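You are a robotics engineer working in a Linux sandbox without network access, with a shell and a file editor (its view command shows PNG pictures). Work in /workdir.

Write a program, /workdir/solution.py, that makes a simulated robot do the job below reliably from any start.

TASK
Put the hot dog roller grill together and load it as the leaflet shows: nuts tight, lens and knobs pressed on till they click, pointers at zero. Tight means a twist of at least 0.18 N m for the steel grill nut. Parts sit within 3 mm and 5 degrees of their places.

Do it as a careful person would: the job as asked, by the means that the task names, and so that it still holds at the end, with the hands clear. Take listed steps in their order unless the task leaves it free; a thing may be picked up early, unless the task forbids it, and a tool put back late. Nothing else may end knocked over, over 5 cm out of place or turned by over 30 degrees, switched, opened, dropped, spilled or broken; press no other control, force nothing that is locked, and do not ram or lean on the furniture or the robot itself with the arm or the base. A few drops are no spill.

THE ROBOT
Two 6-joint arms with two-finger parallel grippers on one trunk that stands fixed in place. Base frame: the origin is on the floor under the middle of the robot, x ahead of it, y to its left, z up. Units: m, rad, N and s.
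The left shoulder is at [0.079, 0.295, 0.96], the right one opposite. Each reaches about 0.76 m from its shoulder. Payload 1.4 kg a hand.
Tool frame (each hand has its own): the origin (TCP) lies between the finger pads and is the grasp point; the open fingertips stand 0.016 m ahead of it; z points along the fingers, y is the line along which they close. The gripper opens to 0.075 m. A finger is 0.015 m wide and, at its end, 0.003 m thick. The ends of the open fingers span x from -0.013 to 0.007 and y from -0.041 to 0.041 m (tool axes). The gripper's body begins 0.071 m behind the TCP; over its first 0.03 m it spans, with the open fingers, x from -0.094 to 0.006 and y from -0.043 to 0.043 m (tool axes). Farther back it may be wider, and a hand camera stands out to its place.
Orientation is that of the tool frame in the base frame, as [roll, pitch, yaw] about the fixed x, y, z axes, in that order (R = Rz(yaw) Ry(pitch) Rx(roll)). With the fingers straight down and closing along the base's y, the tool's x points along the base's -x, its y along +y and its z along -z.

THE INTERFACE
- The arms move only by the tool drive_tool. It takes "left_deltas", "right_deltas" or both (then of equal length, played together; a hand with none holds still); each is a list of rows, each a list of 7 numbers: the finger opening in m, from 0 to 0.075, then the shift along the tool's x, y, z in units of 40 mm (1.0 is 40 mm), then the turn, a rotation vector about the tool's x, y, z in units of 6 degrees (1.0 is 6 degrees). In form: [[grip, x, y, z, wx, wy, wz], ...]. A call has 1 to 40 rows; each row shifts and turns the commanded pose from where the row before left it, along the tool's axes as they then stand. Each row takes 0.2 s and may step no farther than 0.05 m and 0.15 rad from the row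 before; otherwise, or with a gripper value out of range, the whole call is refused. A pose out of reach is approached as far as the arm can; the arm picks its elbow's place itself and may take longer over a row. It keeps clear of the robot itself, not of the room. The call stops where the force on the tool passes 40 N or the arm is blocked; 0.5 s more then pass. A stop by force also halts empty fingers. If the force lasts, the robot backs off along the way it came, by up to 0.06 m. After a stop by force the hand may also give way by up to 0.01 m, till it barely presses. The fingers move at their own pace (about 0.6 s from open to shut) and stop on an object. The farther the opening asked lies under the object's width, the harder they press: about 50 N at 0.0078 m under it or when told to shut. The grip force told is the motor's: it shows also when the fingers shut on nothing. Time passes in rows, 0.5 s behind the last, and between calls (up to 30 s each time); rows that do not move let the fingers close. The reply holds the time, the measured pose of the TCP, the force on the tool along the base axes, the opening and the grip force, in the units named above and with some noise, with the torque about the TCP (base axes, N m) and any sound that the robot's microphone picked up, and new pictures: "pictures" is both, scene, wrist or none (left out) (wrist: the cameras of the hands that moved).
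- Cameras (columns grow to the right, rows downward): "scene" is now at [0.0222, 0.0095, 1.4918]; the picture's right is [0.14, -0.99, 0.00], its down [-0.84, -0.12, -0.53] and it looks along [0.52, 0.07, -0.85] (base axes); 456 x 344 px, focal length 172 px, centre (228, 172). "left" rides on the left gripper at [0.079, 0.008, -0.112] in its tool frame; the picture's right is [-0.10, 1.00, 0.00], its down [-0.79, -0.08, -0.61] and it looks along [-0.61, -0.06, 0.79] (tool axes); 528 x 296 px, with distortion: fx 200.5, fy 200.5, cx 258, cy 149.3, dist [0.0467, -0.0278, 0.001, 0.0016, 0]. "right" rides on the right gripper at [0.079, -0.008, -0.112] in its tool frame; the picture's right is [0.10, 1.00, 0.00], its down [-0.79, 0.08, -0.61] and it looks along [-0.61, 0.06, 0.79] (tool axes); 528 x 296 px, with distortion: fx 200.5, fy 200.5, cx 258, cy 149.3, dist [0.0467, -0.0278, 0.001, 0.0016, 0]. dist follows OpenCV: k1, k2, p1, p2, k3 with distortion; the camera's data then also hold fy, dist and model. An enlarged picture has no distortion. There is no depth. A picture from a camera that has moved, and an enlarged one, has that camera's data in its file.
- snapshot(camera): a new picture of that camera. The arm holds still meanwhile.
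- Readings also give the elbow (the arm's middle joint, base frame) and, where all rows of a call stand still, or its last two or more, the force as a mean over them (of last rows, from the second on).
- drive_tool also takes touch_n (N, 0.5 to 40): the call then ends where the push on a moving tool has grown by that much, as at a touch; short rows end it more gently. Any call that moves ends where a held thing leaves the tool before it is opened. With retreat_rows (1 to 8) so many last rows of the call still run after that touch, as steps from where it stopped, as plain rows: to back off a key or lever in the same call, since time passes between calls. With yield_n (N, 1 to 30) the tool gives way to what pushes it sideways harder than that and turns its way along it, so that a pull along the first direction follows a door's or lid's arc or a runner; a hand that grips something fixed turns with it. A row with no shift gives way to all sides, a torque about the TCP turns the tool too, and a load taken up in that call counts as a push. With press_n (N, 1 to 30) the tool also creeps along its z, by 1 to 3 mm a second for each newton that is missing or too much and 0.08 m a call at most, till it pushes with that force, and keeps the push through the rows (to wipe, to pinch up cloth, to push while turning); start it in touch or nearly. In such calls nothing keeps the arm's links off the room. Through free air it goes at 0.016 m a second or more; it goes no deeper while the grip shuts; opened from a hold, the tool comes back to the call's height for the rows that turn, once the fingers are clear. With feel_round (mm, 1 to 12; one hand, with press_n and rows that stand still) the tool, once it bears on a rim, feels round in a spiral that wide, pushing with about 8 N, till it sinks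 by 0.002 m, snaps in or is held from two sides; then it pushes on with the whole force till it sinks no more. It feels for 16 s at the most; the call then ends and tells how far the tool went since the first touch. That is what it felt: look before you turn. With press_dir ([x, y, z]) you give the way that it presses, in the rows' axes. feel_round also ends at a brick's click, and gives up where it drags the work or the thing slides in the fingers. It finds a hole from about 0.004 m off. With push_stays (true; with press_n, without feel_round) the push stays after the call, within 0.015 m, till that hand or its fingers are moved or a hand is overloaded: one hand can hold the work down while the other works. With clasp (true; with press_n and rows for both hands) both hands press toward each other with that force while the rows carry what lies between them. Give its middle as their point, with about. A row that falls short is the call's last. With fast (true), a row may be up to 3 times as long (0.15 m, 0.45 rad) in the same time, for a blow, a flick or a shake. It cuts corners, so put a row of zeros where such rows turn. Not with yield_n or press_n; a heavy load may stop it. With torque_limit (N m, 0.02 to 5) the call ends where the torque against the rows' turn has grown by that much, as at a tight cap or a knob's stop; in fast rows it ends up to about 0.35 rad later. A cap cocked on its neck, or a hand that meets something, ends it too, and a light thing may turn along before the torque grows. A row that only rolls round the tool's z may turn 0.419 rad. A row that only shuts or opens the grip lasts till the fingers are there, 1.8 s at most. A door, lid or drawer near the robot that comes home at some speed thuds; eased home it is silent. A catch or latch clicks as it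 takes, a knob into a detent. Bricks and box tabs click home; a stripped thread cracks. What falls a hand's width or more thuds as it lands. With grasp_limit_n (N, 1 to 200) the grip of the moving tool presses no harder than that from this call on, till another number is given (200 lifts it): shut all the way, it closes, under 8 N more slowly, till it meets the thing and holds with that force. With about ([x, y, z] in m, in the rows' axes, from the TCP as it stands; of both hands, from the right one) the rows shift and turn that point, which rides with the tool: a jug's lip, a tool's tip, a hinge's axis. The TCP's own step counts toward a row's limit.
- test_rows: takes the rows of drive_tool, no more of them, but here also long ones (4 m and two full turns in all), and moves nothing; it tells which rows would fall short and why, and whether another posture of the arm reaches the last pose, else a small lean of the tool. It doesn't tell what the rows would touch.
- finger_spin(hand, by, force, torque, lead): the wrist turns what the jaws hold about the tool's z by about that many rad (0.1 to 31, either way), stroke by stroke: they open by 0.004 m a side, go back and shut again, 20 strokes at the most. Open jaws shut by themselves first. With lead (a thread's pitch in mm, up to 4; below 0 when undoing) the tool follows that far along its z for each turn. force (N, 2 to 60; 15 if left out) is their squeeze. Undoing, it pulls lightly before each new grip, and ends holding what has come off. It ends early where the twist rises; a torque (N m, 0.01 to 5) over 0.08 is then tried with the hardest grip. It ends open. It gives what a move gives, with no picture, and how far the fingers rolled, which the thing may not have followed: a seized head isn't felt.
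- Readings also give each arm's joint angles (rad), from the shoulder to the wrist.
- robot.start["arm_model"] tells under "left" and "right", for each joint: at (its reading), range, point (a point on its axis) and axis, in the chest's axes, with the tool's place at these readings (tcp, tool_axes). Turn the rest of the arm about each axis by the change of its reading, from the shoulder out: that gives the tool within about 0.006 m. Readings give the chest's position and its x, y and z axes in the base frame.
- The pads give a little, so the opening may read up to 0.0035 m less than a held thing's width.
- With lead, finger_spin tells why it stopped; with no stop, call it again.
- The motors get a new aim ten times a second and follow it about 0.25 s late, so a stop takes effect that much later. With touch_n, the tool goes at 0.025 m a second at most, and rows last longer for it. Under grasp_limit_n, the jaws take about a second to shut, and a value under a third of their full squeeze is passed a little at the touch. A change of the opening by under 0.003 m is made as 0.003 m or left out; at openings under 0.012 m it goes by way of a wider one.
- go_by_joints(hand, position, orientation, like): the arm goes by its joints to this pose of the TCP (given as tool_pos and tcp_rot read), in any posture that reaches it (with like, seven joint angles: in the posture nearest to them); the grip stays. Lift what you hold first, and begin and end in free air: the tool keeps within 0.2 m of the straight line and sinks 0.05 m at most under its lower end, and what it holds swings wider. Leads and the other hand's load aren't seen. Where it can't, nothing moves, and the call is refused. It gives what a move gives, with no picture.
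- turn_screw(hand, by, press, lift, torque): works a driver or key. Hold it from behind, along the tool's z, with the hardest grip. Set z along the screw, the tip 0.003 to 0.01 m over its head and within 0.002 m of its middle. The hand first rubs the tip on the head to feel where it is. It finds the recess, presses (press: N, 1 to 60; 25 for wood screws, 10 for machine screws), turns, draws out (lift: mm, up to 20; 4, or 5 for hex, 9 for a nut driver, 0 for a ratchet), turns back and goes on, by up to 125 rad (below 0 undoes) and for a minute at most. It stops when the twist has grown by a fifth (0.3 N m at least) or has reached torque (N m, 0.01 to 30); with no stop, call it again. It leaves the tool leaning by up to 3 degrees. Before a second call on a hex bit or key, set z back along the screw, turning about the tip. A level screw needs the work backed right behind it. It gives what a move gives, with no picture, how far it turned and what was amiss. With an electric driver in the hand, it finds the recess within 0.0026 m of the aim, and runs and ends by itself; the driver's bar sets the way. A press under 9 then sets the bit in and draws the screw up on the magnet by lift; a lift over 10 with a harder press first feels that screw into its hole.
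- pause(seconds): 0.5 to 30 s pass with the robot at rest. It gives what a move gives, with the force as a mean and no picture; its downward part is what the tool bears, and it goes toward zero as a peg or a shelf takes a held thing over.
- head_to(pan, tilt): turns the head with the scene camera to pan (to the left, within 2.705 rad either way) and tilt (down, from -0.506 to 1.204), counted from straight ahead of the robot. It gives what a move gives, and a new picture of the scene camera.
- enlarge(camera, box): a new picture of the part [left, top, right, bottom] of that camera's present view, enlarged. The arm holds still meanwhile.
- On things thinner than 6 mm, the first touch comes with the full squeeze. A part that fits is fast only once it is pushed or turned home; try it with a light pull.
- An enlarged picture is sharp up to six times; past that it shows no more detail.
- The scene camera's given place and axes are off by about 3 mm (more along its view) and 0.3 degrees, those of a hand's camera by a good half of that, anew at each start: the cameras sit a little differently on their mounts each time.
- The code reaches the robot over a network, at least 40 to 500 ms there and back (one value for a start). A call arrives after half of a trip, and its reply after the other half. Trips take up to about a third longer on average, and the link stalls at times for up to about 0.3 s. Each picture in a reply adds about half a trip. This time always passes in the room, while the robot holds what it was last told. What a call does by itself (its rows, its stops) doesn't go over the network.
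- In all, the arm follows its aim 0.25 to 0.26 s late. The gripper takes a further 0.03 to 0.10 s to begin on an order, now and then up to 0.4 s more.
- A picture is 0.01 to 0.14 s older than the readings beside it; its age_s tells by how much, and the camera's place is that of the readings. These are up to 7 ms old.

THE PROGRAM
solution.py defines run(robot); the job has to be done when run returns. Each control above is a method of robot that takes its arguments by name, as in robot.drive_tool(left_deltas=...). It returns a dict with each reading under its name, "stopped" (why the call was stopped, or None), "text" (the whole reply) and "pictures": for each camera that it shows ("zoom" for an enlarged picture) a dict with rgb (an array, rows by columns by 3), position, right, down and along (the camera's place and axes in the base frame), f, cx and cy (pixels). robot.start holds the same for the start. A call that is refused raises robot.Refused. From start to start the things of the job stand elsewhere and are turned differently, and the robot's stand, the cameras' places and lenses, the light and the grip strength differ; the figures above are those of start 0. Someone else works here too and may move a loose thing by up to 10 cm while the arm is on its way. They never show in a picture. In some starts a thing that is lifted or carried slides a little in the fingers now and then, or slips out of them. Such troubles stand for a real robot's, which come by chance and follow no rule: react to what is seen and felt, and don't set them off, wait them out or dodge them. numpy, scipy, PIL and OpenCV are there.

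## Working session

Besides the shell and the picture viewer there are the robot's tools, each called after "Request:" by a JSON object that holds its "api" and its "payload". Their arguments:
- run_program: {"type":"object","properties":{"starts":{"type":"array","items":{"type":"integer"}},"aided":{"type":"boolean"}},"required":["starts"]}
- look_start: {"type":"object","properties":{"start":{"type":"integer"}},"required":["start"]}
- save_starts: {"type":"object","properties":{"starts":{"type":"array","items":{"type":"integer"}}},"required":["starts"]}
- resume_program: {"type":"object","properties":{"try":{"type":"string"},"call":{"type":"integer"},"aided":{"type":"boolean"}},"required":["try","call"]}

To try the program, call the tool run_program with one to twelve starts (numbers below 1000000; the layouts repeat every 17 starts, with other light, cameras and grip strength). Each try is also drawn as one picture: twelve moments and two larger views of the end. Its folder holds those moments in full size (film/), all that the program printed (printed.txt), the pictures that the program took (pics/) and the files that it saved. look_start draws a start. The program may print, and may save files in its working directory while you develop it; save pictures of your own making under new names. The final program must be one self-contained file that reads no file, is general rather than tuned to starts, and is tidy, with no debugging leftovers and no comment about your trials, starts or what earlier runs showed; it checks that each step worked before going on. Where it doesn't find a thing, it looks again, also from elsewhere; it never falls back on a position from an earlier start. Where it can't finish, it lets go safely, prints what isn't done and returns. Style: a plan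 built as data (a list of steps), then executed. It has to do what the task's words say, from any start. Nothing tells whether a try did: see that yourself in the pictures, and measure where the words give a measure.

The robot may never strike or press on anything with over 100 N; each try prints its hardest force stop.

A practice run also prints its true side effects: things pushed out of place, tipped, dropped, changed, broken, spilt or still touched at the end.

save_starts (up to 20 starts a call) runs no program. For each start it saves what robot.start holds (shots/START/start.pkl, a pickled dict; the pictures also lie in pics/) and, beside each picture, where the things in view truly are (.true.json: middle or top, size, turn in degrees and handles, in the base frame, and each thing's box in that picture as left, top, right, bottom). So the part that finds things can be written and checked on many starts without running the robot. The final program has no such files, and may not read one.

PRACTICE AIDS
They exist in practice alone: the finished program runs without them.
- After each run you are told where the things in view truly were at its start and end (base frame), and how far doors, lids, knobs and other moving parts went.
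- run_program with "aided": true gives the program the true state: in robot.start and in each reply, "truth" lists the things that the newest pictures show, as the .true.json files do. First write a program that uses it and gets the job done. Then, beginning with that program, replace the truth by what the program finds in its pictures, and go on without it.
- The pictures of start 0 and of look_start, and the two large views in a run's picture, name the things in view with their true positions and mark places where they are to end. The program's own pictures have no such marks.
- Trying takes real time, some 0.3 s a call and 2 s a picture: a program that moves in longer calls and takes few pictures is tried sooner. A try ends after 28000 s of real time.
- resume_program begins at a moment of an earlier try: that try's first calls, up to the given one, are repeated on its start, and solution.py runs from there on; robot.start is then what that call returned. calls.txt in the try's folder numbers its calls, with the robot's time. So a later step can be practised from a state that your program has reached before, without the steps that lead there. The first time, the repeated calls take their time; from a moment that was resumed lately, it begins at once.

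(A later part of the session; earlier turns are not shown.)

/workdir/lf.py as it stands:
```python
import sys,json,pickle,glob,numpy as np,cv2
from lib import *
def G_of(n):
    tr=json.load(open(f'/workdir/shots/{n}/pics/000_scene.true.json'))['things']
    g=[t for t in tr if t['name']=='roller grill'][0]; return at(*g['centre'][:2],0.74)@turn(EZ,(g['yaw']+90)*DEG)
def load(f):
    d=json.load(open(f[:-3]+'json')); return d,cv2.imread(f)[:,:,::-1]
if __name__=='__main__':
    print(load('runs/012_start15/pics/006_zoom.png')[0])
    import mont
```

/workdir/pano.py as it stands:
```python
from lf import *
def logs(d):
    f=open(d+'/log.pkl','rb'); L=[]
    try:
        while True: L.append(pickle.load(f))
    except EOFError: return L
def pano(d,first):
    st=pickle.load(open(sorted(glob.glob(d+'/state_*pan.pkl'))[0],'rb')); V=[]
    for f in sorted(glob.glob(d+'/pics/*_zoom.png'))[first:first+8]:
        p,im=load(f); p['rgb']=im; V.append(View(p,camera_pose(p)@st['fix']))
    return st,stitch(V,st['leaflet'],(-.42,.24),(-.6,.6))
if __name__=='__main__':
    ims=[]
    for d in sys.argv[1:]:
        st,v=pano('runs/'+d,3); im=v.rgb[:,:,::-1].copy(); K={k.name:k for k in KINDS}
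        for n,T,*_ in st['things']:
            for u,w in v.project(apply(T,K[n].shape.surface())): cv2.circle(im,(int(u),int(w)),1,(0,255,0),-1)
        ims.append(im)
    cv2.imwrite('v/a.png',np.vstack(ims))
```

```bash
cd /workdir && sed -n '/^#471 /,/^#502 /p' runs/017_start6/trace.txt | cut -c1-170; grep STOPPED runs/017_start6/trace.txt | cut -c1-140 | head; python3 - <<'E'
from pano import *
for n,name,k,r in logs('runs/017_start6'):
    if n in (478,485,486): print(n,r['text'][:900])
E
```

```text
#471   fo l 22 miss [1.9 1.4 1.2 -0.6 -0.1 -0.9] F [3.2 0.2 2.7] M [-0.01 0.02 0.04] w 28.8 f 8
#473  jaws l 50.0 -> 49.8 f 0 moved [-1.0 0.3 -1.3 -0.0 0.0 0.1] F [0.6 -0.9 0.1]
#474   fo l 11 miss [-0.3 -1.7 -2.0 -0.1 0.9 -0.1] F [0.3 0.4 0.4] M [0.03 0.02 -0.02] w 49.8 f 0
#475   mv l way [0 -2 -2] miss [0.8 -1.4 -2.6 0.0 0.8 0.1] lead [0 0 0] F [-1.8 0.5 -0.4] M [-0.02 0.00 -0.03] w 49.8
#476   mv l way [1 -1 -3] miss [-1.1 -0.2 -1.1 -0.2 0.4 -0.3] lead [1 -1 -2] F [-2.9 1.8 0.0] M [-0.02 0.01 -0.01] w 49.8
#477  jaws l 0.0 -> 29.3 f 14 moved [-0.7 0.9 -1.2 0.2 0.1 -0.0] F [-0.4 -0.1 -0.4]
#478   fo l 22 miss [1.1 -0.2 1.6 -0.9 -0.4 -0.9] F [-4.2 -0.4 0.8] M [-0.01 -0.03 0.14] w 28.8 f 11
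#480  jaws l 50.0 -> 49.7 f 0 moved [0.0 0.0 -0.3 0.0 -0.1 -0.2] F [1.4 0.0 0.3]
#481   fo l 11 miss [-0.8 -1.6 -1.9 -0.1 0.7 -0.0] F [-3.1 2.2 -0.8] M [-0.02 0.00 -0.03] w 49.7 f 0
#482   mv l way [-0 -2 -2] miss [-0.2 -1.6 -1.7 -0.0 0.7 0.1] lead [0 0 0] F [-1.6 1.7 -0.4] M [0.02 0.00 0.01] w 49.7
#483   mv l way [-0 -2 -2] miss [-0.6 -0.7 -1.0 -0.3 0.4 -0.3] lead [-0 -1 -1] F [-3.1 1.6 -0.5] M [-0.01 0.00 0.00] w 49.7
#484  jaws l 0.0 -> 29.3 f 14 moved [-0.3 -0.3 -2.3 -0.1 0.1 0.0] F [-1.7 0.8 -0.2]
#485 STOPPED stopped in row 22 (left hand): the held thing left the tool; the commanded pose is now the measured one
#485 >> recover 
#487   mv l way [1 0 30] miss [1.4 0.6 4.8 0.0 -0.6 0.0] lead [0 0 0] F [-0.3 0.5 -0.9] M [0.01 -0.01 0.01] w 0.0
#488  swing l q [25 61 36 64 125 56] miss [1.6 0.2 -3.0 0.5 -0.1 0.3] t 1039
#489 SEE l grill ok share 0.63 n 43 off [0.3 0.1 0.0 -0.0 -0.0 0.0] sd [0.69 0.44 0.65 0.18 0.11 0.14] tool [-0.2 -0.1 -0.0 0.0 0.0 -0.0] 0.5s
#490   mv l way [1 -1 -33] miss [0.2 0.5 -4.8 0.7 0.4 0.2] lead [0 0 0] F [2.2 -1.3 -0.1] M [-0.02 0.00 0.03] w 50.4
#491   mv l way [0 0 -5] miss [-0.1 0.3 0.9 0.3 -0.2 0.2] lead [0 0 -3] F [-3.7 2.2 0.0] M [-0.05 0.02 -0.03] w 50.4
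#492  jaws l 0.0 -> 29.5 f 14 moved [-0.2 1.1 -1.6 0.4 -0.0 0.1] F [-1.1 -0.4 -0.9]
#493   fo l 22 miss [-0.8 5.6 1.3 0.5 0.2 -0.3] F [-3.0 -1.0 0.8] M [-0.02 0.03 0.17] w 28.8 f 11
#495  jaws l 50.0 -> 49.8 f 0 moved [0.5 -0.1 0.3 -0.0 0.0 0.0] F [2.8 0.0 0.6]
#496   fo l 11 miss [-0.7 0.4 -2.6 0.4 0.1 0.2] F [-3.6 1.8 -0.3] M [-0.03 0.00 -0.04] w 49.8 f 0
#497   mv l way [-0 -0 -3] miss [-0.6 0.5 -2.2 0.5 -0.0 0.6] lead [0 0 0] F [-1.7 2.2 -0.4] M [0.02 -0.01 -0.05] w 49.8
#498   mv l way [-1 0 -2] miss [-1.6 0.6 -4.1 0.6 0.6 0.1] lead [-0 0 -2] F [0.9 -0.6 1.4] M [-0.03 0.04 0.00] w 49.8
#499   mv l way [-2 1 -4] miss [-0.2 -0.2 -1.8 0.0 0.4 -0.4] lead [-2 1 -4] F [1.0 -0.2 0.3] M [0.01 -0.02 -0.02] w 49.8
#500  jaws l 0.0 -> 29.3 f 13 moved [-0.7 0.1 -3.9 0.2 0.5 0.1] F [-0.8 -0.3 0.9]
#501   fo l 22 miss [4.7 -5.1 1.8 -1.5 -1.2 -1.4] F [-2.0 1.6 2.5] M [-0.04 -0.03 0.09] w 28.3 f 8
#503  jaws l 50.0 -> 50.1 f 0 moved [0.8 0.0 2.1 0.1 0.0 -0.2] F [-0.8 -0.8 -0.4]
#504   fo l 11 miss [-0.4 -0.1 -2.5 0.3 0.0 0.4] F [-1.8 2.0 -0.6] M [-0.05 0.01 -0.04] w 50.1 f 0
#505   mv l way [0 -1 -2] miss [-0.3 0.9 -3.0 0.3 0.3 0.4] lead [0 0 0] F [-2.2 1.1 -0.8] M [0.00 0.02 -0.02] w 50.1
#506   mv l way [-0 1 -3] miss [-0.7 1.3 -1.1 0.3 -0.0 0.1] lead [-0 1 -2] F [-2.9 2.5 -0.4] M [-0.05 -0.04 -0.04] w 50.1
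#507  jaws l 0.0 -> 29.3 f 14 moved [-0.6 1.4 -1.9 0.5 0.4 0.4] F [-0.2 0.1 0.6]
#508   fo l 22 miss [0.8 -1.5 1.6 -0.3 -0.6 -0.8] F [-3.6 0.7 2.4] M [-0.02 -0.03 0.02] w 28.8 f 11
#510  jaws l 50.0 -> 49.7 f 0 moved [1.6 -0.3 2.4 -0.1 -0.3 0.1] F [-1.7 0.1 -0.7]
#511   fo l 11 miss [-2.0 -2.2 -3.1 0.4 0.3 0.1] F [1.2 -1.2 0.4] M [0.05 0.00 0.00] w 49.7 f 0
#512   mv l way [-2 -3 -3] miss [-0.3 -0.6 -2.8 0.6 0.1 0.2] lead [0 0 0] F [-2.6 2.7 -1.3] M [-0.02 -0.01 -0.01] w 49.7
#513   mv l way [-0 -1 -3] miss [-0.7 0.7 -0.9 0.2 0.3 -0.1] lead [-0 -0 -2] F [-3.0 1.7 -0.2] M [0.00 -0.02 -0.03] w 49.7
#514  jaws l 0.0 -> 29.3 f 14 moved [-0.1 1.2 0.2 0.5 0.1 0.0] F [-0.9 1.5 -0.1]
#515   fo l 22 miss [4.2 -5.5 2.0 -1.4 -1.2 -1.5] F [-1.3 0.7 2.0] M [-0.01 0.02 0.06] w 28.1 f 8
#517  jaws l 50.0 -> 50.3 f 0 moved [0.1 0.2 0.3 0.1 0.1 0.1] F [-1.0 0.1 -0.1]
#518   fo l 11 miss [-1.2 -0.8 -3.3 0.4 0.3 0.3] F [1.3 -0.7 0.2] M [0.00 -0.02 0.00] w 50.3 f 0
#519   mv l way [-1 -1 -3] miss [-0.8 -0.9 -2.4 0.3 0.3 0.3] lead [0 0 0] F [-2.1 0.9 -0.3] M [0.03 0.03 -0.02] w 50.3
#520   mv l way [-1 -1 -2] miss [-0.2 1.8 -1.7 0.2 -0.1 -0.0] lead [-1 -1 -2] F [-2.3 0.6 -0.9] M [0.01 0.02 -0.02] w 50.3
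#521   mv l way [-0 2 -2] miss [-0.4 1.7 -0.3 0.2 0.0 -0.0] lead [-1 1 -3] F [0.2 -0.8 0.2] M [0.02 0.00 0.00] w 50.3
#522  jaws l 0.0 -> 29.3 f 13 moved [-1.1 1.4 -2.9 0.4 0.0 0.0] F [0.1 -0.2 1.0]
#523   fo l 22 miss [1.1 -0.7 0.1 -0.6 0.1 -0.3] F [-3.0 -0.2 1.2] M [0.01 0.00 0.03] w 28.8 f 10
#525  jaws l 50.0 -> 49.8 f 0 moved [0.5 -0.2 0.0 -0.1 -0.1 0.1] F [-1.1 0.8 0.7]
#526   fo l 11 miss [-0.4 -0.5 -2.5 0.3 0.2 0.3] F [-3.0 1.3 0.5] M [-0.01 -0.01 -0.03] w 49.8 f 0
#527   mv l way [0 -1 -3] miss [-0.5 0.6 -2.3 0.4 0.2 0.4] lead [0 0 0] F [0.5 0.1 0.2] M [0.01 0.02 -0.01] w 49.8
#528   mv l way [-0 1 -2] miss [-0.7 0.5 -1.8 0.2 0.2 -0.1] lead [-0 0 -2] F [-2.4 1.8 -0.1] M [-0.02 0.04 -0.01] w 49.8
#529  jaws l 0.0 -> 29.3 f 14 moved [-0.9 0.7 -0.6 0.3 0.3 0.1] F [-1.8 1.0 0.4]
#530   fo l 22 miss [3.9 -5.1 1.5 -1.2 -1.0 -1.1] F [-1.7 0.1 0.9] M [0.00 0.04 0.06] w 28.3 f 9
#532  jaws l 50.0 -> 50.3 f 0 moved [0.0 0.1 -1.3 0.0 -0.1 -0.1] F [0.9 -0.5 -0.7]
#533   fo l 11 miss [-0.3 -0.1 -2.5 0.2 0.1 0.4] F [-1.7 1.0 -1.1] M [-0.02 -0.02 -0.02] w 50.3 f 0
#534   mv l way [0 -1 -3] miss [-0.1 0.8 -3.4 0.3 0.2 0.4] lead [0 0 0] F [-2.2 1.2 -0.2] M [0.03 0.00 -0.03] w 50.3
#535   mv l way [-0 1 -3] miss [-0.6 1.0 -1.4 0.4 0.3 0.0] lead [-0 1 -2] F [-3.0 2.3 0.3] M [-0.04 0.01 0.00] w 50.3
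#536  jaws l 0.0 -> 29.1 f 13 moved [-0.5 1.4 -3.1 0.6 0.4 0.3] F [-1.4 0.3 -0.1]
#537   fo l 22 miss [-1.2 5.0 0.6 0.6 0.5 -0.3] F [0.9 -0.7 0.2] M [-0.07 0.07 0.07] w 29.3 f 10
#539  jaws l 50.0 -> 50.0 f 0 moved [0.6 -0.1 -0.4 -0.0 -0.2 0.0] F [1.5 -0.8 -0.7]
#540   fo l 11 miss [-1.5 -0.9 -2.9 0.7 0.4 0.1] F [-3.3 0.6 0.0] M [0.02 -0.03 -0.01] w 50.0 f 0
#541   mv l way [-1 -2 -3] miss [-0.7 -0.2 -3.1 0.6 0.3 0.3] lead [0 0 0] F [-2.7 1.5 -0.1] M [-0.02 0.02 -0.03] w 50.0
#542   mv l way [-1 -0 -3] miss [-1.2 0.4 -1.9 0.3 0.2 -0.1] lead [-0 -0 -2] F [-2.8 2.2 -0.4] M [0.01 0.01 0.01] w 50.0
#543  jaws l 0.0 -> 29.1 f 13 moved [-0.9 1.1 -2.0 0.4 0.2 0.2] F [0.4 -0.6 0.7]
#544   fo l 22 miss [0.8 0.8 2.2 -0.7 0.1 -0.6] F [-2.2 -0.1 0.9] M [-0.06 0.04 0.03] w 29.1 f 9
#546  jaws l 50.0 -> 50.0 f 0 moved [1.0 -0.2 2.4 -0.0 -0.3 -0.1] F [0.1 -0.2 0.2]
#547   fo l 11 miss [-0.7 -2.4 -2.3 0.3 0.2 0.2] F [-3.6 2.8 0.4] M [0.02 -0.04 0.02] w 50.0 f 0
#548   mv l way [-0 -3 -2] miss [-0.3 -1.2 -2.9 0.4 0.4 0.4] lead [0 0 0] F [-1.1 1.1 -0.2] M [-0.03 0.04 -0.01] w 50.0
#549   mv l way [-0 -1 -3] miss [-1.1 0.8 -1.6 0.3 0.4 -0.0] lead [-0 -1 -2] F [1.0 -1.0 0.0] M [0.02 0.03 -0.03] w 50.0
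#550  jaws l 0.0 -> 29.1 f 13 moved [-1.7 1.1 -2.7 0.7 0.5 0.4] F [0.5 -0.1 1.9]
#551   fo l 22 miss [4.1 -4.2 0.8 -1.1 -1.4 -1.4] F [1.1 1.4 2.6] M [0.02 0.04 0.11] w 28.3 f 8
#553  jaws l 50.0 -> 50.3 f 0 moved [-0.2 0.1 -0.5 -0.0 0.1 -0.1] F [0.3 -0.4 -0.6]
#554   fo l 11 miss [-1.4 0.1 -3.1 0.2 0.3 0.4] F [-2.0 1.2 -0.6] M [-0.05 -0.02 -0.03] w 50.3 f 0
#555   mv l way [-1 -1 -3] miss [-1.4 -1.5 -3.3 0.2 0.1 0.1] lead [0 0 0] F [-2.6 1.5 -0.7] M [0.00 -0.04 -0.05] w 50.3
#556   mv l way [-1 -1 -3] miss [-0.6 2.1 -3.4 0.4 0.3 0.3] lead [-1 -1 -2] F [-0.2 -0.2 1.0] M [0.01 0.01 0.01] w 50.3
#557   mv l way [-1 2 -3] miss [0.8 0.8 2.0 0.0 -0.1 -0.1] lead [-1 0 -5] F [-2.9 1.4 0.2] M [-0.04 0.01 0.02] w 50.3
#558  jaws l 0.0 -> 29.3 f 14 moved [0.4 0.7 -2.2 0.2 -0.0 0.3] F [-0.8 0.6 -0.7]
#559   fo l 22 miss [3.9 -4.0 2.7 -1.4 -1.0 -1.1] F [-1.3 0.9 2.0] M [0.00 0.01 0.06] w 28.3 f 8
#561  jaws l 50.0 -> 50.3 f 0 moved [-0.1 0.3 -1.0 0.0 -0.1 0.2] F [1.7 -0.6 0.9]
#562   fo l 11 miss [-1.2 -1.0 -3.7 0.5 0.3 0.1] F [-3.0 1.2 -0.1] M [-0.02 -0.01 -0.02] w 50.3 f 0
#563   mv l way [-1 -2 -4] miss [-0.4 0.2 -3.7 0.4 0.4 0.2] lead [0 0 0] F [-1.0 1.1 -0.6] M [0.00 -0.02 -0.04] w 50.3
#564   mv l way [-0 0 -4] miss [-1.1 0.8 -1.9 0.3 0.1 0.1] lead [-0 0 -3] F [1.6 -0.4 -0.4] M [-0.01 0.01 0.00] w 50.3
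#565  jaws l 0.0 -> 29.1 f 13 moved [-0.9 1.2 -2.8 0.5 0.2 0.2] F [-1.0 0.7 -0.1]
#566   fo l 22 miss [-0.4 3.4 1.7 -0.0 0.2 -0.4] F [-2.2 -1.1 0.8] M [-0.07 0.10 0.05] w 29.3 f 10
#568  jaws l 50.0 -> 50.1 f 0 moved [1.1 -0.2 0.4 -0.1 -0.4 -0.1] F [0.2 0.3 0.0]
#569   fo l 11 miss [-1.9 0.5 -4.0 0.3 0.8 0.3] F [3.4 -1.1 0.6] M [0.01 0.04 0.00] w 50.1 f 0
#570   mv l way [-1 -0 -4] miss [-1.2 0.1 -3.4 0.3 0.4 0.2] lead [0 0 0] F [-3.1 1.3 0.0] M [0.01 0.01 0.00] w 50.1
#571   mv l way [-1 0 -3] miss [-0.7 0.3 -0.9 0.2 0.2 0.2] lead [-1 0 -2] F [-2.5 1.8 -0.5] M [0.01 -0.02 -0.03] w 50.1
#572  jaws l 0.0 -> 29.0 f 13 moved [-0.6 0.5 -1.7 0.5 0.2 0.3] F [-2.2 0.9 0.7]
#573   fo l 22 miss [3.9 -4.6 1.1 -1.2 -1.0 -1.2] F [-1.3 1.2 3.8] M [-0.01 -0.01 0.05] w 28.1 f 9
#575  jaws l 50.0 -> 50.3 f 0 moved [0.1 0.4 -0.9 0.0 -0.1 0.2] F [1.8 0.7 0.2]
#576   fo l 11 miss [-1.5 0.1 -4.3 0.5 0.4 0.1] F [1.8 -1.4 -0.4] M [0.02 0.03 -0.05] w 50.3 f 0
#577   mv l way [-1 -1 -4] miss [-0.1 -0.2 -4.1 0.6 0.3 0.5] lead [0 0 0] F [-0.1 1.2 0.1] M [-0.03 -0.01 -0.03] w 50.3
#578   mv l way [-0 -0 -4] miss [-0.7 0.3 -0.4 0.0 0.4 -0.3] lead [-0 -0 -3] F [-3.3 1.4 -0.6] M [-0.03 -0.01 0.01] w 50.3
#579  jaws l 0.0 -> 29.0 f 13 moved [-0.6 0.8 -2.3 0.4 0.5 0.1] F [-0.9 0.6 -0.1]
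#580   fo l 22 miss [-0.7 5.0 0.9 0.0 0.1 -0.6] F [2.6 -0.9 1.2] M [-0.08 0.11 0.11] w 29.3 f 11
#582  jaws l 50.0 -> 50.3 f 0 moved [0.6 0.1 -1.2 0.0 -0.2 0.1] F [0.5 0.2 -0.1]
#583   fo l 11 miss [-1.2 -0.1 -3.9 0.2 0.4 0.4] F [1.6 -1.3 0.5] M [-0.01 0.01 -0.04] w 50.3 f 0
#584   mv l way [-1 -1 -4] miss [-2.3 -1.3 -4.1 0.3 0.7 0.2] lead [0 0 0] F [1.6 0.3 -0.2] M [0.03 0.01 -0.04] w 50.3
#585   mv l way [-2 -1 -4] miss [-1.3 1.9 -1.7 0.2 0.4 -0.0] lead [-2 -1 -3] F [1.6 0.0 -0.8] M [0.01 0.03 -0.01] w 50.3
#586   mv l way [-1 2 -2] miss [-0.2 1.3 1.0 -0.0 0.1 -0.1] lead [-3 0 -4] F [-3.3 1.8 -0.8] M [-0.01 -0.04 0.00] w 50.3
#587  jaws l 0.0 -> 29.1 f 8 moved [-1.3 0.3 -1.3 0.1 0.4 -0.2] F [-1.1 0.8 0.2]
#588   fo l 22 miss [4.2 -5.4 1.2 -1.4 -1.1 -1.1] F [-1.8 1.8 2.5] M [-0.03 -0.02 0.10] w 26.7 f 13
#590  jaws l 50.0 -> 49.7 f 0 moved [0.1 -0.0 -0.1 0.0 -0.0 -0.2] F [-0.2 0.4 -0.2]
#591   fo l 11 miss [-1.2 -0.2 -4.0 0.2 0.6 0.2] F [1.8 -0.1 -0.1] M [0.04 0.04 -0.03] w 49.7 f 0
#592   mv l way [-1 -1 -4] miss [-0.4 0.4 -3.6 0.1 0.7 0.3] lead [0 0 0] F [-2.8 1.8 0.0] M [0.03 0.01 -0.03] w 49.7
#593   mv l way [-0 0 -4] miss [-0.7 0.7 -2.5 0.1 0.5 0.1] lead [-0 0 -3] F [-1.2 0.7 0.5] M [0.02 -0.01 0.00] w 49.7
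#594   mv l way [-1 1 -3] miss [-1.1 0.6 1.0 0.0 -0.1 -0.2] lead [-1 1 -4] F [-2.5 1.2 -0.2] M [0.03 -0.04 0.02] w 49.7
#595  jaws l 0.0 -> 29.3 f 14 moved [-1.0 0.8 -2.3 0.3 0.4 0.0] F [-0.4 0.8 0.4]
#596   fo l 22 miss [0.5 -0.1 2.3 -0.4 -0.5 -0.9] F [-4.3 0.2 0.5] M [-0.01 -0.01 0.07] w 29.4 f 12
#598  jaws l 50.0 -> 50.3 f 0 moved [1.0 -0.1 -0.1 -0.0 -0.3 -0.0] F [1.4 0.2 0.3]
#599   fo l 11 miss [-1.3 -0.5 -3.8 0.1 0.4 0.4] F [1.5 -0.6 -0.1] M [0.00 0.05 -0.03] w 50.3 f 0
#600   mv l way [-1 -1 -4] miss [-1.0 0.1 -3.1 0.1 0.4 0.4] lead [0 0 0] F [-2.1 1.4 -0.1] M [-0.02 0.03 0.01] w 50.3
#601   mv l way [-1 0 -3] miss [-0.8 0.4 -3.1 0.4 0.5 -0.0] lead [-1 0 -2] F [0.0 -0.8 -0.2] M [0.01 -0.02 -0.01] w 50.3
#602   mv l way [-1 0 -3] miss [-0.5 0.5 -1.0 0.2 0.2 0.0] lead [-1 0 -4] F [-0.8 1.2 -0.1] M [0.01 -0.04 0.00] w 50.3
#603  jaws l 0.0 -> 29.0 f 14 moved [-0.7 0.7 -3.6 0.6 0.4 0.3] F [0.3 0.5 -0.4]
#604   fo l 22 miss [1.0 -0.4 1.0 -0.5 -0.2 -1.0] F [-4.5 0.6 1.9] M [0.01 -0.07 0.08] w 29.4 f 12
#606  jaws l 50.0 -> 50.3 f 0 moved [0.0 -0.2 -0.8 -0.1 -0.1 -0.0] F [1.0 -0.2 0.6]
#607   fo l 11 miss [-1.9 -1.3 -3.2 0.1 0.7 -0.1] F [-3.4 0.8 -0.4] M [0.00 -0.03 -0.02] w 50.3 f 0
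#608   mv l way [-1 -2 -3] miss [-1.0 -0.0 -3.9 0.1 0.7 0.3] lead [0 0 0] F [-3.0 1.1 0.3] M [0.04 0.04 -0.03] w 50.3
#609   mv l way [-1 -0 -4] miss [-1.6 1.0 -1.7 0.3 0.4 -0.1] lead [-1 -0 -3] F [1.1 -0.1 1.2] M [-0.01 -0.02 -0.03] w 50.3
#610   mv l way [-2 1 -2] miss [-0.2 0.5 -0.7 -0.0 0.2 -0.1] lead [-2 1 -4] F [-0.1 0.3 -0.6] M [-0.04 0.00 0.00] w 50.3
#611  jaws l 0.0 -> 29.1 f 14 moved [-1.1 -0.1 -3.6 0.0 0.6 0.1] F [-0.5 0.0 0.5]
#612 STOPPED stopped in row 20 (left hand): the held thing left the tool; the commanded pose is now the measured one
#612 >> recover 
#614   mv l way [1 0 30] miss [0.8 0.3 6.0 -0.2 -0.6 0.1] lead [0 0 0] F [-0.8 0.3 0.0] M [0.03 -0.01 -0.02] w 0.0
#615  swing l q [25 61 36 63 125 55] miss [-0.0 -1.5 -0.9 0.4 -0.1 0.1] t 1364
#616 SEE l grill ok share 0.66 n 49 off [0.3 1.4 0.2 0.1 -0.0 0.1] sd [0.72 0.44 0.68 0.18 0.12 0.13] tool [-0.1 -1.1 -0.4 -0.1 0.0 -0.1] 0.4s
#617   mv l way [-0 -2 -31] miss [-1.1 0.2 -3.7 0.7 0.5 0.1] lead [0 0 0] F [0.4 -1.2 1.0] M [0.02 0.03 -0.04] w 49.6
#618   mv l way [-1 0 -4] miss [-1.2 -0.9 -2.1 0.2 0.3 0.1] lead [-1 0 -3] F [1.5 -1.1 1.0] M [-0.01 -0.01 -0.03] w 49.6
#619   mv l way [-1 -1 -2] miss [0.7 0.8 1.3 0.0 0.1 0.1] lead [-2 -1 -4] F [-1.6 0.2 0.0] M [0.02 0.03 0.00] w 49.6
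#620  jaws l 0.0 -> 29.1 f 15 moved [-0.4 0.2 -4.6 0.1 0.3 0.3] F [0.6 -0.8 0.6]
#621 STOPPED stopped in row 22 (left hand): the held thing left the tool; the commanded pose is now the measured one
#621 >> recover 
#623   mv l way [1 0 30] miss [0.4 -0.5 5.2 -0.1 -0.5 -0.1] lead [0 0 0] F [-0.7 0.5 -0.1] M [0.00 -0.04 -0.01] w 0.0
#624  swing l q [25 62 34 64 124 56] miss [-0.6 0.9 -4.4 0.7 0.1 0.1] t 1386
#625 SEE l grill ok share 0.66 n 44 off [0.8 0.1 1.0 -0.0 -0.1 -0.0] sd [0.71 0.43 0.64 0.18 0.12 0.14] tool [-0.5 -0.1 -1.0 0.0 0.1 0.0] 0.4s
#626   mv l way [-1 -0 -33] miss [-1.1 1.0 -4.5 0.6 0.2 -0.0] lead [0 0 0] F [-0.9 0.7 0.3] M [0.01 0.01 -0.01] w 49.7
#627   mv l way [-1 1 -4] miss [-0.3 1.0 -0.3 0.6 0.2 -0.0] lead [-1 1 -3] F [2.2 -2.0 0.4] M [-0.02 0.06 -0.03] w 49.7
#628  jaws l 0.0 -> 28.7 f 14 moved [-1.1 0.9 -4.2 0.8 0.4 -0.1] F [0.0 1.1 0.7]
#629   fo l 22 miss [1.2 1.3 0.9 -0.3 -0.3 -0.8] F [3.5 -0.3 1.4] M [-0.08 0.17 0.04] w 29.7 f 12
#631  jaws l 50.0 -> 49.6 f 0 moved [-0.2 -0.0 -0.0 -0.0 0.0 -0.0] F [-0.7 0.7 -0.8]
#632   fo l 11 miss [1.4 0.2 -2.7 0.4 -0.1 0.2] F [-2.0 1.4 -0.5] M [-0.06 -0.01 0.01] w 49.6 f 0
#633   mv l way [2 -1 -3] miss [0.0 0.7 -2.4 0.5 0.3 0.2] lead [0 0 0] F [-2.3 1.9 -0.4] M [-0.02 -0.03 0.01] w 49.6
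#634   mv l way [0 1 -2] miss [-0.7 0.8 -1.5 0.3 0.1 0.1] lead [0 0 -2] F [3.0 -1.4 -0.5] M [-0.02 0.03 -0.02] w 49.6
#635  jaws l 0.0 -> 28.6 f 13 moved [-0.6 0.8 -1.2 0.2 0.2 0.1] F [-0.6 -0.2 0.7]
#636   fo l 22 miss [-0.2 2.3 1.6 -0.1 0.1 -0.4] F [-3.4 -0.1 0.0] M [-0.03 0.00 0.11] w 29.5 f 11
#638  jaws l 50.0 -> 50.4 f 0 moved [0.1 -0.0 -0.0 0.0 -0.0 -0.0] F [0.3 -0.2 0.8]
#639   fo l 11 miss [0.6 -0.2 -2.2 0.4 0.1 0.6] F [-0.6 0.2 -0.6] M [-0.01 -0.02 -0.04] w 50.4 f 0
#640   mv l way [1 -1 -2] miss [0.1 -0.5 -1.7 0.4 0.1 0.4] lead [0 0 0] F [0.0 -0.3 0.9] M [0.01 0.01 0.02] w 50.4
< truncated lines 151-540 >
... [-1.7 0.2 -5.4 0.6 0.8 0.3] lead [0 0 0] F [3.5 -0.3 0.7] M [-0.02 0.04 0.00] w 49.6
#1080   mv r way [-2 0 -5] miss [-0.1 -0.9 0.8 0.1 -0.0 -0.2] lead [-1 0 -4] F [2.5 0.1 0.2] M [-0.02 -0.01 -0.01] w 49.6
#1081  jaws r 0.0 -> 28.8 f 14 moved [-0.1 -0.9 -2.8 0.3 -0.1 -0.1] F [3.5 0.3 0.5]
#1082   fo r 22 miss [-1.2 2.8 3.5 -0.1 0.3 -0.9] F [-0.8 -2.4 0.2] M [-0.09 0.05 0.18] w 29.7 f 12
#1084  jaws r 50.0 -> 49.6 f 0 moved [0.9 0.5 1.0 0.1 -0.2 0.0] F [0.2 -0.7 -0.2]
#1085   fo r 11 miss [0.4 1.1 -0.9 0.3 0.4 0.4] F [-3.5 -0.1 0.2] M [-0.02 -0.01 -0.02] w 49.6 f 0
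#1086   mv r way [1 1 -1] miss [-0.6 0.5 -1.9 0.3 0.5 0.2] lead [0 0 0] F [-3.6 -1.4 -0.8] M [-0.01 -0.03 0.00] w 49.6
#1087  jaws r 0.0 -> 28.7 f 13 moved [-1.0 0.4 -0.6 0.1 0.4 0.2] F [2.6 -0.2 -0.1]
#1088   fo r 22 miss [4.9 0.3 2.6 0.1 -1.2 -0.9] F [-3.0 -0.8 -0.7] M [0.02 -0.03 0.02] w 29.0 f 8
#1090  jaws r 50.0 -> 49.8 f 0 moved [0.3 0.5 0.7 0.1 -0.1 0.2] F [2.5 1.9 0.5]
#1091   fo r 11 miss [0.4 -0.1 -0.6 0.5 0.5 0.1] F [-3.2 -0.2 0.1] M [0.01 0.00 -0.02] w 49.8 f 0
#1092   mv r way [1 -0 -1] miss [0.4 0.3 -3.1 0.2 0.4 0.3] lead [0 0 0] F [-0.3 0.7 -0.1] M [0.02 0.02 -0.01] w 49.8
#1093   mv r way [0 0 -3] miss [-0.0 0.2 -0.9 0.2 0.3 0.2] lead [0 0 -2] F [-0.3 -0.2 0.1] M [0.00 0.02 0.01] w 49.8
#1094  jaws r 0.0 -> 28.8 f 12 moved [-0.2 -0.0 -1.6 0.2 0.6 0.3] F [-0.1 -0.6 -0.1]
#1095   fo r 22 miss [-1.6 3.3 1.3 0.3 -0.1 -1.1] F [1.6 0.1 0.3] M [-0.14 0.06 0.10] w 29.5 f 12
#1097  jaws r 50.0 -> 50.4 f 0 moved [0.4 -0.3 -1.1 0.0 -0.4 -0.1] F [0.5 0.9 -0.1]
#1098   fo r 11 miss [1.1 1.7 -1.2 0.3 0.3 0.3] F [-3.0 -1.5 -0.8] M [-0.01 0.00 0.00] w 50.4 f 0
#1099   mv r way [2 1 -1] miss [-1.5 0.1 -2.2 0.4 0.4 0.1] lead [0 0 0] F [3.7 0.9 0.5] M [-0.02 0.00 0.01] w 50.4
#1100   mv r way [-2 0 -2] miss [0.9 0.8 3.7 0.3 -0.3 0.1] lead [-1 0 -2] F [1.6 1.3 -0.7] M [-0.01 0.00 0.01] w 50.4
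#1101   mv r way [1 1 4] miss [0.8 0.6 2.2 0.2 -0.3 0.1] lead [-0 1 1] F [3.0 1.0 0.6] M [-0.06 0.05 -0.06] w 50.4
#1102  jaws r 0.0 -> 28.8 f 12 moved [0.8 0.3 2.8 0.2 -0.0 0.3] F [-1.8 -0.4 0.1]
#1103   fo r 22 miss [4.6 0.3 1.3 -0.5 -1.3 -1.5] F [-1.4 -1.6 0.3] M [-0.03 0.00 0.10] w 29.1 f 9
#1105  jaws r 50.0 -> 50.1 f 0 moved [-0.7 -0.7 0.1 -0.2 0.1 0.0] F [-0.4 -0.6 -0.7]
#1106   fo r 11 miss [0.6 0.4 -1.0 0.7 0.3 0.3] F [-2.7 -0.4 0.3] M [-0.03 0.00 -0.02] w 50.1 f 0
#1107   mv r way [1 0 -1] miss [0.6 -0.7 -0.9 0.5 0.2 0.2] lead [0 0 0] F [-4.8 0.0 -0.4] M [-0.01 -0.03 0.02] w 50.1
#1108  jaws r 0.0 -> 28.8 f 13 moved [0.6 -0.3 -1.1 0.2 0.1 0.1] F [-1.0 1.6 0.2]
#1109   fo r 22 miss [0.1 1.9 0.8 0.0 -0.8 -0.9] F [-3.0 -2.2 0.9] M [0.01 -0.01 0.14] w 29.5 f 13
#1111  jaws r 50.0 -> 50.4 f 0 moved [0.3 0.1 0.2 0.0 -0.1 0.0] F [0.0 0.8 0.5]
#1112   fo r 11 miss [-0.1 0.8 -1.7 0.2 0.4 0.2] F [-2.9 -0.7 -0.6] M [-0.04 0.05 -0.03] w 50.4 f 0
#1113   mv r way [1 1 -2] miss [0.1 0.9 -1.7 0.6 0.2 0.5] lead [0 0 0] F [-3.3 0.7 0.5] M [0.00 -0.01 0.01] w 50.4
#1114  jaws r 0.0 -> 28.8 f 12 moved [-0.4 0.2 -2.9 0.3 0.4 0.4] F [-0.4 0.6 -0.9]
#1115   fo r 22 miss [-0.1 2.2 1.1 0.1 -0.6 -0.9] F [-3.6 -2.9 1.6] M [0.10 -0.03 0.20] w 29.5 f 12
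#1117  jaws r 50.0 -> 50.4 f 0 moved [0.3 0.1 0.4 0.1 -0.2 0.1] F [0.5 0.4 0.0]
#1118   fo r 11 miss [0.7 1.1 -1.2 0.5 0.2 0.4] F [-4.3 -1.0 -1.7] M [0.00 -0.02 -0.03] w 50.4 f 0
#1119   mv r way [2 1 -1] miss [-1.2 1.2 -2.3 0.3 0.4 0.2] lead [0 0 0] F [4.0 0.7 0.3] M [0.01 0.06 0.00] w 50.4
#1120   mv r way [-1 1 -2] miss [-0.2 1.2 0.8 0.3 0.1 -0.0] lead [-1 1 -2] F [1.1 0.0 0.4] M [0.02 0.00 0.00] w 50.4
#1121  jaws r 0.0 -> 29.0 f 12 moved [-0.4 0.9 -0.7 0.2 0.4 0.2] F [-0.2 -0.6 -0.1]
#1122   fo r 22 miss [-0.5 3.2 1.1 0.0 -0.3 -1.3] F [-2.0 -2.3 0.0] M [-0.04 0.01 0.17] w 29.5 f 12
#1124  jaws r 50.0 -> 50.4 f 0 moved [-1.0 -0.6 -1.7 -0.1 0.1 0.0] F [-1.1 -0.4 -0.2]
#1125   fo r 11 miss [-0.8 0.6 -0.9 0.4 0.3 0.2] F [-4.2 -0.3 0.1] M [-0.01 0.01 -0.01] w 50.4 f 0
#1126   mv r way [-0 0 -1] miss [-0.4 1.7 -0.7 0.2 0.1 0.2] lead [0 0 0] F [-2.3 -0.2 -0.7] M [-0.04 0.00 -0.03] w 50.4
#1127   mv r way [-0 2 -1] miss [-1.2 1.8 -0.9 0.2 0.3 0.1] lead [-0 1 -1] F [0.4 1.1 0.2] M [0.03 0.00 0.00] w 50.4
#1128   mv r way [-1 2 -1] miss [-0.8 1.3 -0.9 0.2 0.2 0.1] lead [-1 2 -1] F [-0.6 -0.4 0.4] M [-0.03 -0.04 0.00] w 50.4
#1129  jaws r 0.0 -> 29.1 f 14 moved [-0.9 0.9 -3.7 0.2 0.7 0.1] F [2.5 0.6 0.5]
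#1130   fo r 22 miss [9.8 -2.5 2.0 -0.1 -2.2 -1.1] F [-1.4 1.6 3.4] M [-0.06 -0.04 0.01] w 25.1 f 7
#1131 STOPPED stopped in row 4 (right hand): the held thing left the tool; the commanded pose is now the measured one
#1131 >> recover 
#1133   mv r way [0 1 30] miss [-0.0 -0.1 -2.2 -0.1 0.1 -0.2] lead [0 0 0] F [-1.7 -1.7 0.2] M [0.01 0.03 0.00] w 0.0
#1134  swing r q [13 65 28 67 56 -53] miss [-1.9 0.3 -3.4 0.3 0.7 0.2] t 2677
#1135 SEE r grill ok share 0.73 n 238 off [2.9 0.9 3.5 0.2 -0.5 0.0] sd [0.11 0.19 0.17 0.08 0.05 0.06] tool [-1.6 -0.4 -3.3 -0.2 0.5 -0.1] 0.6s
#1136   mv r way [3 0 -30] miss [0.8 -0.4 -0.1 0.2 0.1 0.1] lead [0 0 0] F [-3.8 -1.0 0.9] M [0.00 -0.01 0.02] w 50.1
#1137  jaws r 0.0 -> 29.1 f 9 moved [-0.7 -0.3 0.7 0.1 0.4 -0.0] F [0.2 0.4 0.7]
#1138   fo r 22 miss [-0.1 4.1 0.9 0.1 -0.8 -0.3] F [-3.6 -2.1 0.7] M [0.05 -0.04 0.08] w 29.5 f 10
#1140  jaws r 50.0 -> 50.5 f 0 moved [0.3 0.5 0.4 0.2 -0.1 -0.0] F [0.4 -0.1 -0.1]
#1141   fo r 11 miss [0.2 0.7 -1.8 0.6 0.2 0.3] F [-2.4 -0.9 -1.1] M [0.00 0.01 0.00] w 50.5 f 0
#1142   mv r way [1 0 -2] miss [0.3 1.4 -2.3 0.4 0.1 0.4] lead [0 0 0] F [-3.5 0.0 0.8] M [0.02 -0.02 -0.03] w 50.5
#1143   mv r way [0 1 -2] miss [-0.6 0.7 -1.2 0.2 0.4 0.1] lead [0 1 -2] F [1.7 0.7 0.4] M [-0.01 0.00 -0.01] w 50.5
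#1144  jaws r 0.0 -> 29.0 f 12 moved [-0.7 1.2 -1.1 0.3 0.4 0.4] F [-0.7 -0.1 -0.3]
#1145   fo r 22 miss [-1.0 3.3 2.0 0.1 -0.4 -0.8] F [-2.3 -2.6 0.3] M [-0.03 -0.03 0.20] w 29.5 f 12
#1147  jaws r 50.0 -> 50.4 f 0 moved [-0.9 -0.3 -2.8 -0.0 0.2 0.0] F [0.0 -0.1 0.1]
#1148   fo r 11 miss [-0.2 -0.5 -2.0 0.3 0.3 0.4] F [-4.5 0.0 -0.3] M [0.03 0.01 -0.01] w 50.4 f 0
#1149   mv r way [1 -1 -2] miss [-0.9 0.9 -1.9 0.2 0.3 0.3] lead [0 0 0] F [-2.7 -1.2 -0.4] M [0.00 0.01 0.00] w 50.4
#1150  jaws r 0.0 -> 29.0 f 12 moved [-1.4 -0.0 -1.3 -0.1 0.7 0.2] F [-0.2 -0.6 0.1]
#1151   fo r 22 miss [4.1 0.2 2.8 -0.1 -1.3 -0.7] F [-3.8 -2.3 1.7] M [0.06 -0.03 0.14] w 29.1 f 10
#1153  jaws r 50.0 -> 50.1 f 0 moved [0.0 0.0 -0.3 -0.0 0.1 -0.1] F [0.9 0.2 0.8]
#1154   fo r 11 miss [0.5 1.5 -2.2 0.1 0.3 0.5] F [-3.6 0.4 0.6] M [-0.02 -0.01 -0.04] w 50.1 f 0
#1155   mv r way [1 1 -2] miss [-1.7 0.2 -4.3 0.4 0.7 0.4] lead [0 0 0] F [0.3 0.3 -0.6] M [-0.02 0.00 0.00] w 50.1
#1156   mv r way [-2 0 -4] miss [-0.2 0.4 -0.3 0.0 0.0 0.1] lead [-1 0 -3] F [-0.4 -0.1 0.5] M [-0.03 -0.04 0.00] w 50.1
#1157  jaws r 0.0 -> 29.3 f 14 moved [-0.7 0.1 -4.4 0.0 0.7 0.1] F [-1.3 -0.1 0.9]
#1158   fo r 22 miss [4.9 0.6 2.1 -0.0 -1.5 -1.3] F [-2.9 -0.7 0.9] M [-0.02 -0.02 0.16] w 29.4 f 11
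#1160  jaws r 50.0 -> 50.3 f 0 moved [-0.1 0.2 -1.3 -0.0 0.1 0.0] F [0.4 1.2 0.0]
#1161   fo r 11 miss [0.2 1.6 -1.3 0.2 -0.0 0.6] F [-3.0 -0.3 -0.2] M [0.00 -0.03 -0.01] w 50.3 f 0
#1162   mv r way [1 1 -1] miss [-0.6 0.6 -1.2 0.1 0.3 0.4] lead [0 0 0] F [-2.2 -0.2 0.0] M [-0.03 -0.02 -0.05] w 50.3
#1163  jaws r 0.0 -> 29.1 f 13 moved [-0.9 0.3 -0.3 0.0 0.5 0.1] F [-0.2 0.0 1.0]
#1164   fo r 22 miss [0.5 1.6 2.2 0.1 -0.7 -0.9] F [-3.6 -2.4 1.4] M [0.02 0.01 0.15] w 29.5 f 12
#1166  jaws r 50.0 -> 50.4 f 0 moved [1.1 0.7 -0.6 0.2 -0.3 0.0] F [1.3 0.1 -0.3]
#1167   fo r 11 miss [-0.8 2.2 -1.5 0.2 0.1 0.4] F [-4.0 0.1 -0.5] M [-0.02 0.02 0.00] w 50.4 f 0
#1168   mv r way [0 2 -2] miss [-0.8 0.9 -1.3 0.2 0.3 0.5] lead [0 0 0] F [-2.5 -0.5 -0.9] M [0.00 0.00 -0.03] w 50.4
#1169  jaws r 0.0 -> 29.1 f 13 moved [-1.3 0.4 -1.3 0.4 0.5 0.2] F [0.2 0.8 -0.2]
#1170   fo r 22 miss [4.2 1.1 1.5 0.2 -1.5 -1.1] F [-3.4 -0.6 1.4] M [-0.04 0.00 0.11] w 29.1 f 12
#1172  jaws r 50.0 -> 50.0 f 0 moved [-0.1 -0.2 -0.4 0.0 0.0 -0.2] F [-1.0 -0.1 0.4]
#1173   fo r 11 miss [-1.8 0.6 -1.5 -0.0 0.3 0.2] F [-3.5 0.2 -0.7] M [0.02 0.00 0.03] w 50.0 f 0
#1174   mv r way [-1 0 -2] miss [-1.7 0.9 -2.6 -0.1 0.5 0.4] lead [0 0 0] F [0.6 0.4 -0.2] M [-0.01 0.01 -0.01] w 50.0
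#1175   mv r way [-2 1 -3] miss [-0.8 1.0 -0.2 0.0 -0.1 0.0] lead [-1 1 -2] F [-3.5 -0.1 0.0] M [-0.05 -0.01 -0.01] w 50.0
#1176  jaws r 0.0 -> 29.3 f 14 moved [-0.8 0.1 -2.6 0.0 0.4 -0.1] F [-1.0 -1.0 0.0]
#1177   fo r 22 miss [0.1 2.1 2.1 0.3 -0.7 -1.0] F [-2.3 -1.8 0.7] M [-0.05 -0.01 0.24] w 29.7 f 13
#1179  jaws r 50.0 -> 49.6 f 0 moved [0.2 0.3 -1.2 0.1 -0.1 0.0] F [-1.7 -0.6 0.5]
#1180   fo r 11 miss [-2.2 0.8 -1.4 -0.2 0.3 0.2] F [-3.2 -0.1 0.3] M [-0.01 0.00 -0.01] w 49.6 f 0
#1181   mv r way [-1 1 -1] miss [-0.8 0.3 -1.9 0.3 0.3 0.4] lead [0 0 0] F [-3.6 -0.8 -0.3] M [0.01 -0.01 -0.03] w 49.6
#1182  jaws r 0.0 -> 29.0 f 13 moved [-1.2 0.5 0.5 0.7 0.4 0.3] F [0.7 0.5 2.2]
#1183   fo r 22 miss [0.1 3.5 2.0 0.2 -1.2 -0.7] F [0.1 0.6 0.2] M [-0.02 0.05 0.13] w 29.5 f 12
#1185  jaws r 50.0 -> 50.4 f 0 moved [0.9 0.4 0.0 0.2 -0.4 -0.1] F [0.6 -0.9 -0.3]
#1186   fo r 11 miss [-1.3 1.3 -2.1 -0.2 0.4 0.5] F [0.6 1.0 0.3] M [-0.03 0.00 -0.03] w 50.4 f 0
#1187   mv r way [-0 1 -2] miss [-2.3 0.4 -1.5 -0.2 0.1 0.2] lead [0 0 0] F [-3.2 -0.8 -1.3] M [0.00 -0.03 0.00] w 50.4
#1188   mv r way [-2 0 -2] miss [0.3 1.1 4.4 -0.0 -0.3 0.2] lead [-2 0 -1] F [-3.7 -0.1 -0.4] M [0.03 -0.05 -0.02] w 50.4
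#1189   mv r way [0 1 4] miss [-0.5 0.8 0.5 -0.1 -0.2 0.1] lead [-1 1 2] F [-0.8 -0.1 -0.5] M [-0.01 -0.01 -0.02] w 50.4
#1190  jaws r 0.0 -> 29.1 f 13 moved [-1.1 -0.1 0.8 0.0 0.1 -0.0] F [-0.8 -0.1 0.1]
#1191   fo r 22 miss [3.3 2.3 1.3 -0.0 -1.5 -1.0] F [0.8 0.3 2.0] M [-0.08 -0.05 0.10] w 29.3 f 10
#1193  jaws r 50.0 -> 50.1 f 0 moved [-0.2 -0.6 -0.5 -0.1 -0.0 -0.1] F [-0.5 0.0 -0.4]
#1194   fo r 11 miss [-0.8 0.8 -2.4 0.0 0.2 0.5] F [-3.5 -0.2 -1.0] M [0.01 -0.01 -0.03] w 50.1 f 0
#1195   mv r way [0 1 -2] miss [-1.6 1.2 -2.7 0.1 0.1 0.5] lead [0 0 0] F [-2.1 1.1 -0.4] M [-0.05 -0.01 -0.03] w 50.1
#1196   mv r way [-2 1 -3] miss [-1.9 -0.4 -2.6 -0.2 0.5 -0.2] lead [-1 1 -2] F [-1.9 -0.4 -0.3] M [0.04 -0.01 -0.03] w 50.1
#1197   mv r way [-2 -0 -3] miss [0.1 -0.3 2.7 -0.2 -0.3 -0.2] lead [-2 1 -4] F [1.3 -0.3 -0.5] M [0.02 0.01 0.03] w 50.1
#1198  jaws r 0.0 -> 29.3 f 14 moved [-0.6 -0.3 -0.0 -0.1 0.0 -0.0] F [1.9 1.0 -0.1]
#1199   fo r 22 miss [1.9 2.2 2.9 -0.1 -0.9 -1.1] F [-0.8 -1.6 0.3] M [-0.11 0.08 0.15] w 29.5 f 12
#1201  jaws r 50.0 -> 49.6 f 0 moved [0.8 -0.0 0.3 0.3 -0.5 0.0] F [0.7 1.0 -0.9]
#1202   fo r 11 miss [-1.8 2.6 -1.2 0.1 0.1 0.4] F [-3.3 -0.4 0.0] M [0.00 -0.01 -0.06] w 49.6 f 0
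#1203   mv r way [-1 2 -1] miss [-4.0 0.5 -4.7 -0.1 0.4 0.3] lead [0 0 0] F [-0.3 -0.4 1.1] M [-0.01 0.01 -0.02] w 49.6
#1204   mv r way [-4 1 -5] miss [1.2 1.6 6.5 0.1 -0.8 0.1] lead [-3 0 -3] F [1.7 -0.6 0.4] M [0.04 0.01 -0.01] w 49.6
#1205   mv r way [1 2 6] miss [0.7 1.0 5.1 0.0 -0.4 -0.1] lead [-2 1 1] F [-2.5 -1.0 -0.3] M [0.01 -0.06 -0.06] w 49.6
#1206  jaws r 0.0 -> 29.3 f 11 moved [0.3 0.5 3.8 0.2 -0.3 0.0] F [0.6 0.3 0.7]
#1207 STOPPED stopped in row 22 (right hand): the held thing left the tool; the commanded pose is now the measured one
#1207 >> recover 
#1208 STOPPED stopped in row 1 (right hand): the held thing left the tool; the commanded pose is now the measured one
#485 STOPPED stopped in row 22 (left hand): the held thing left the tool; the commanded pose is now the measured one
#612 STOPPED stopped in row 20 (left hand): the held thing left the tool; the commanded pose is now the measured one
#621 STOPPED stopped in row 22 (left hand): the held thing left the tool; the commanded pose is now the measured one
#1017 STOPPED stopped in row 17 (right hand): the held thing left the tool; the commanded pose is now the measured one
#1074 STOPPED stopped in row 21 (right hand): the held thing left the tool; the commanded pose is now the measured one
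#1131 STOPPED stopped in row 4 (right hand): the held thing left the tool; the commanded pose is now the measured one
#1207 STOPPED stopped in row 22 (right hand): the held thing left the tool; the commanded pose is now the measured one
#1208 STOPPED stopped in row 1 (right hand): the held thing left the tool; the commanded pose is now the measured one
478 t: 1012.2
left_tool_pos: [0.5952, 0.1373, 0.8559]
left_tcp_rot: [-3.101, 0.661, 1.923]
left_contact_force: [-4.2, -0.4, 0.8]
left_moment: [-0.01, -0.03, 0.14]
left_gripper_width: 0.0288
left_gripper_force: 11.1
left_joint angles: [0.185, 1.061, 0.0, 0.771, 0.969, 0.991, -0.944]
left_elbow: [0.3059, 0.2541, 1.0891]
right_tool_pos: [0.1471, -0.4318, 0.9993]
right_tcp_rot: [3.14, 0.04, 2.143]
right_contact_force: [-0.4, 0.3, -0.9]
right_moment: [0.02, -0.01, 0.02]
right_gripper_width: 0.0223
right_gripper_force: 0.1
right_joint angles: [-0.991, -0.302, 0.0, 1.997, 1.405, 1.569, 0.007]
right_elbow: [0.0279, -0.251, 1.2118]
left joints allow a turn about the tool's z of: [1.047, -0.524]
chest position: [-0.0002, -0.0, 0.9601]
chest axes: [[1.0, 0.0, 0.0], [0.0, 1.0, 0.0], [0.0, 0.0, 1.0]]
head pan, tilt: [-0.056, 1.035]
485 t: 1030.8
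left_tool_pos: [0.586, 0.1542, 0.8488]
left_tcp_rot: [-3.072, 0.601, 1.977]
left_contact_force: [1.0, -1.2, 0.0]
left_moment: [-0.03, -0.01, 0.0]
left_gripper_width: 0.0
left_gripper_force: 29.8
left_joint angles: [0.171, 1.044, 0.0, 0.812, 0.993, 1.035, -0.934]
left_elbow: [0.3049, 0.2579, 1.0928]
right_tool_pos: [0.147, -0.4319, 0.9993]
right_tcp_rot: [3.14, 0.04, 2.143]
right_contact_force: [0.7, -0.4, -0.2]
right_moment: [-0.02, 0.01, 0.01]
right_gripper_width: 0.0223
right_gripper_force: 0.1
right_joint angles: [-0.991, -0.302, 0.0, 1.997, 1.405, 1.569, 0.007]
right_elbow: [0.0279, -0.251, 1.2118]
left joints allow a turn about the tool's z of: [1.047, -1.047]
chest position: [-0.0002, -0.0, 0.9601]
chest axes: [[1.0, 0.0, 0.0], [0.0, 1.0, 0.0], [0.0, 0.0, 1.0]]
head pan, tilt: [-0.056, 1.035]
stopped in row 22 (left hand): the held thing left the tool; the commanded pose 
486 t: 1032.5
left_tool_pos: [0.586, 0.1544, 0.8486]
left_tcp_rot: [-3.07, 0.601, 1.977]
left_contact_force: [0.4, -0.4, 0.0]
left_mean force: [0.65, -0.04, -0.11]
left_moment: [-0.01, 0.01, 0.07]
left_gripper_width: 0.0
left_gripper_force: 30.3
left_joint angles: [0.171, 1.045, 0.0, 0.812, 0.993, 1.035, -0.934]
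left_elbow: [0.3049, 0.2579, 1.0928]
right_tool_pos: [0.1471, -0.4319, 0.9993]
right_tcp_rot: [3.14, 0.04, 2.143]
right_contact_force: [0.1, 0.3, -0.4]
right_mean force: [-0.06, -0.16, 0.27]
right_moment: [-0.02, 0.01, 0.02]
right_gripper_width: 0.0223
right_gripper_force: 0.1
right_joint angles: [-0.991, -0.302, 0.0, 1.997, 1.405, 1.569, 0.007]
right_elbow: [0.0279, -0.251, 1.2118]
left joints allow a turn about the tool's z of: [1.047, -1.047]
chest position: [-0.0002, -0.0, 0.9601]
chest axes: [[1.0, 0.0, 0.0], [0.0, 1.0, 0.0], [0.0, 0.0, 1.0]]
head pan, tilt: [-0.056, 1.035]
```

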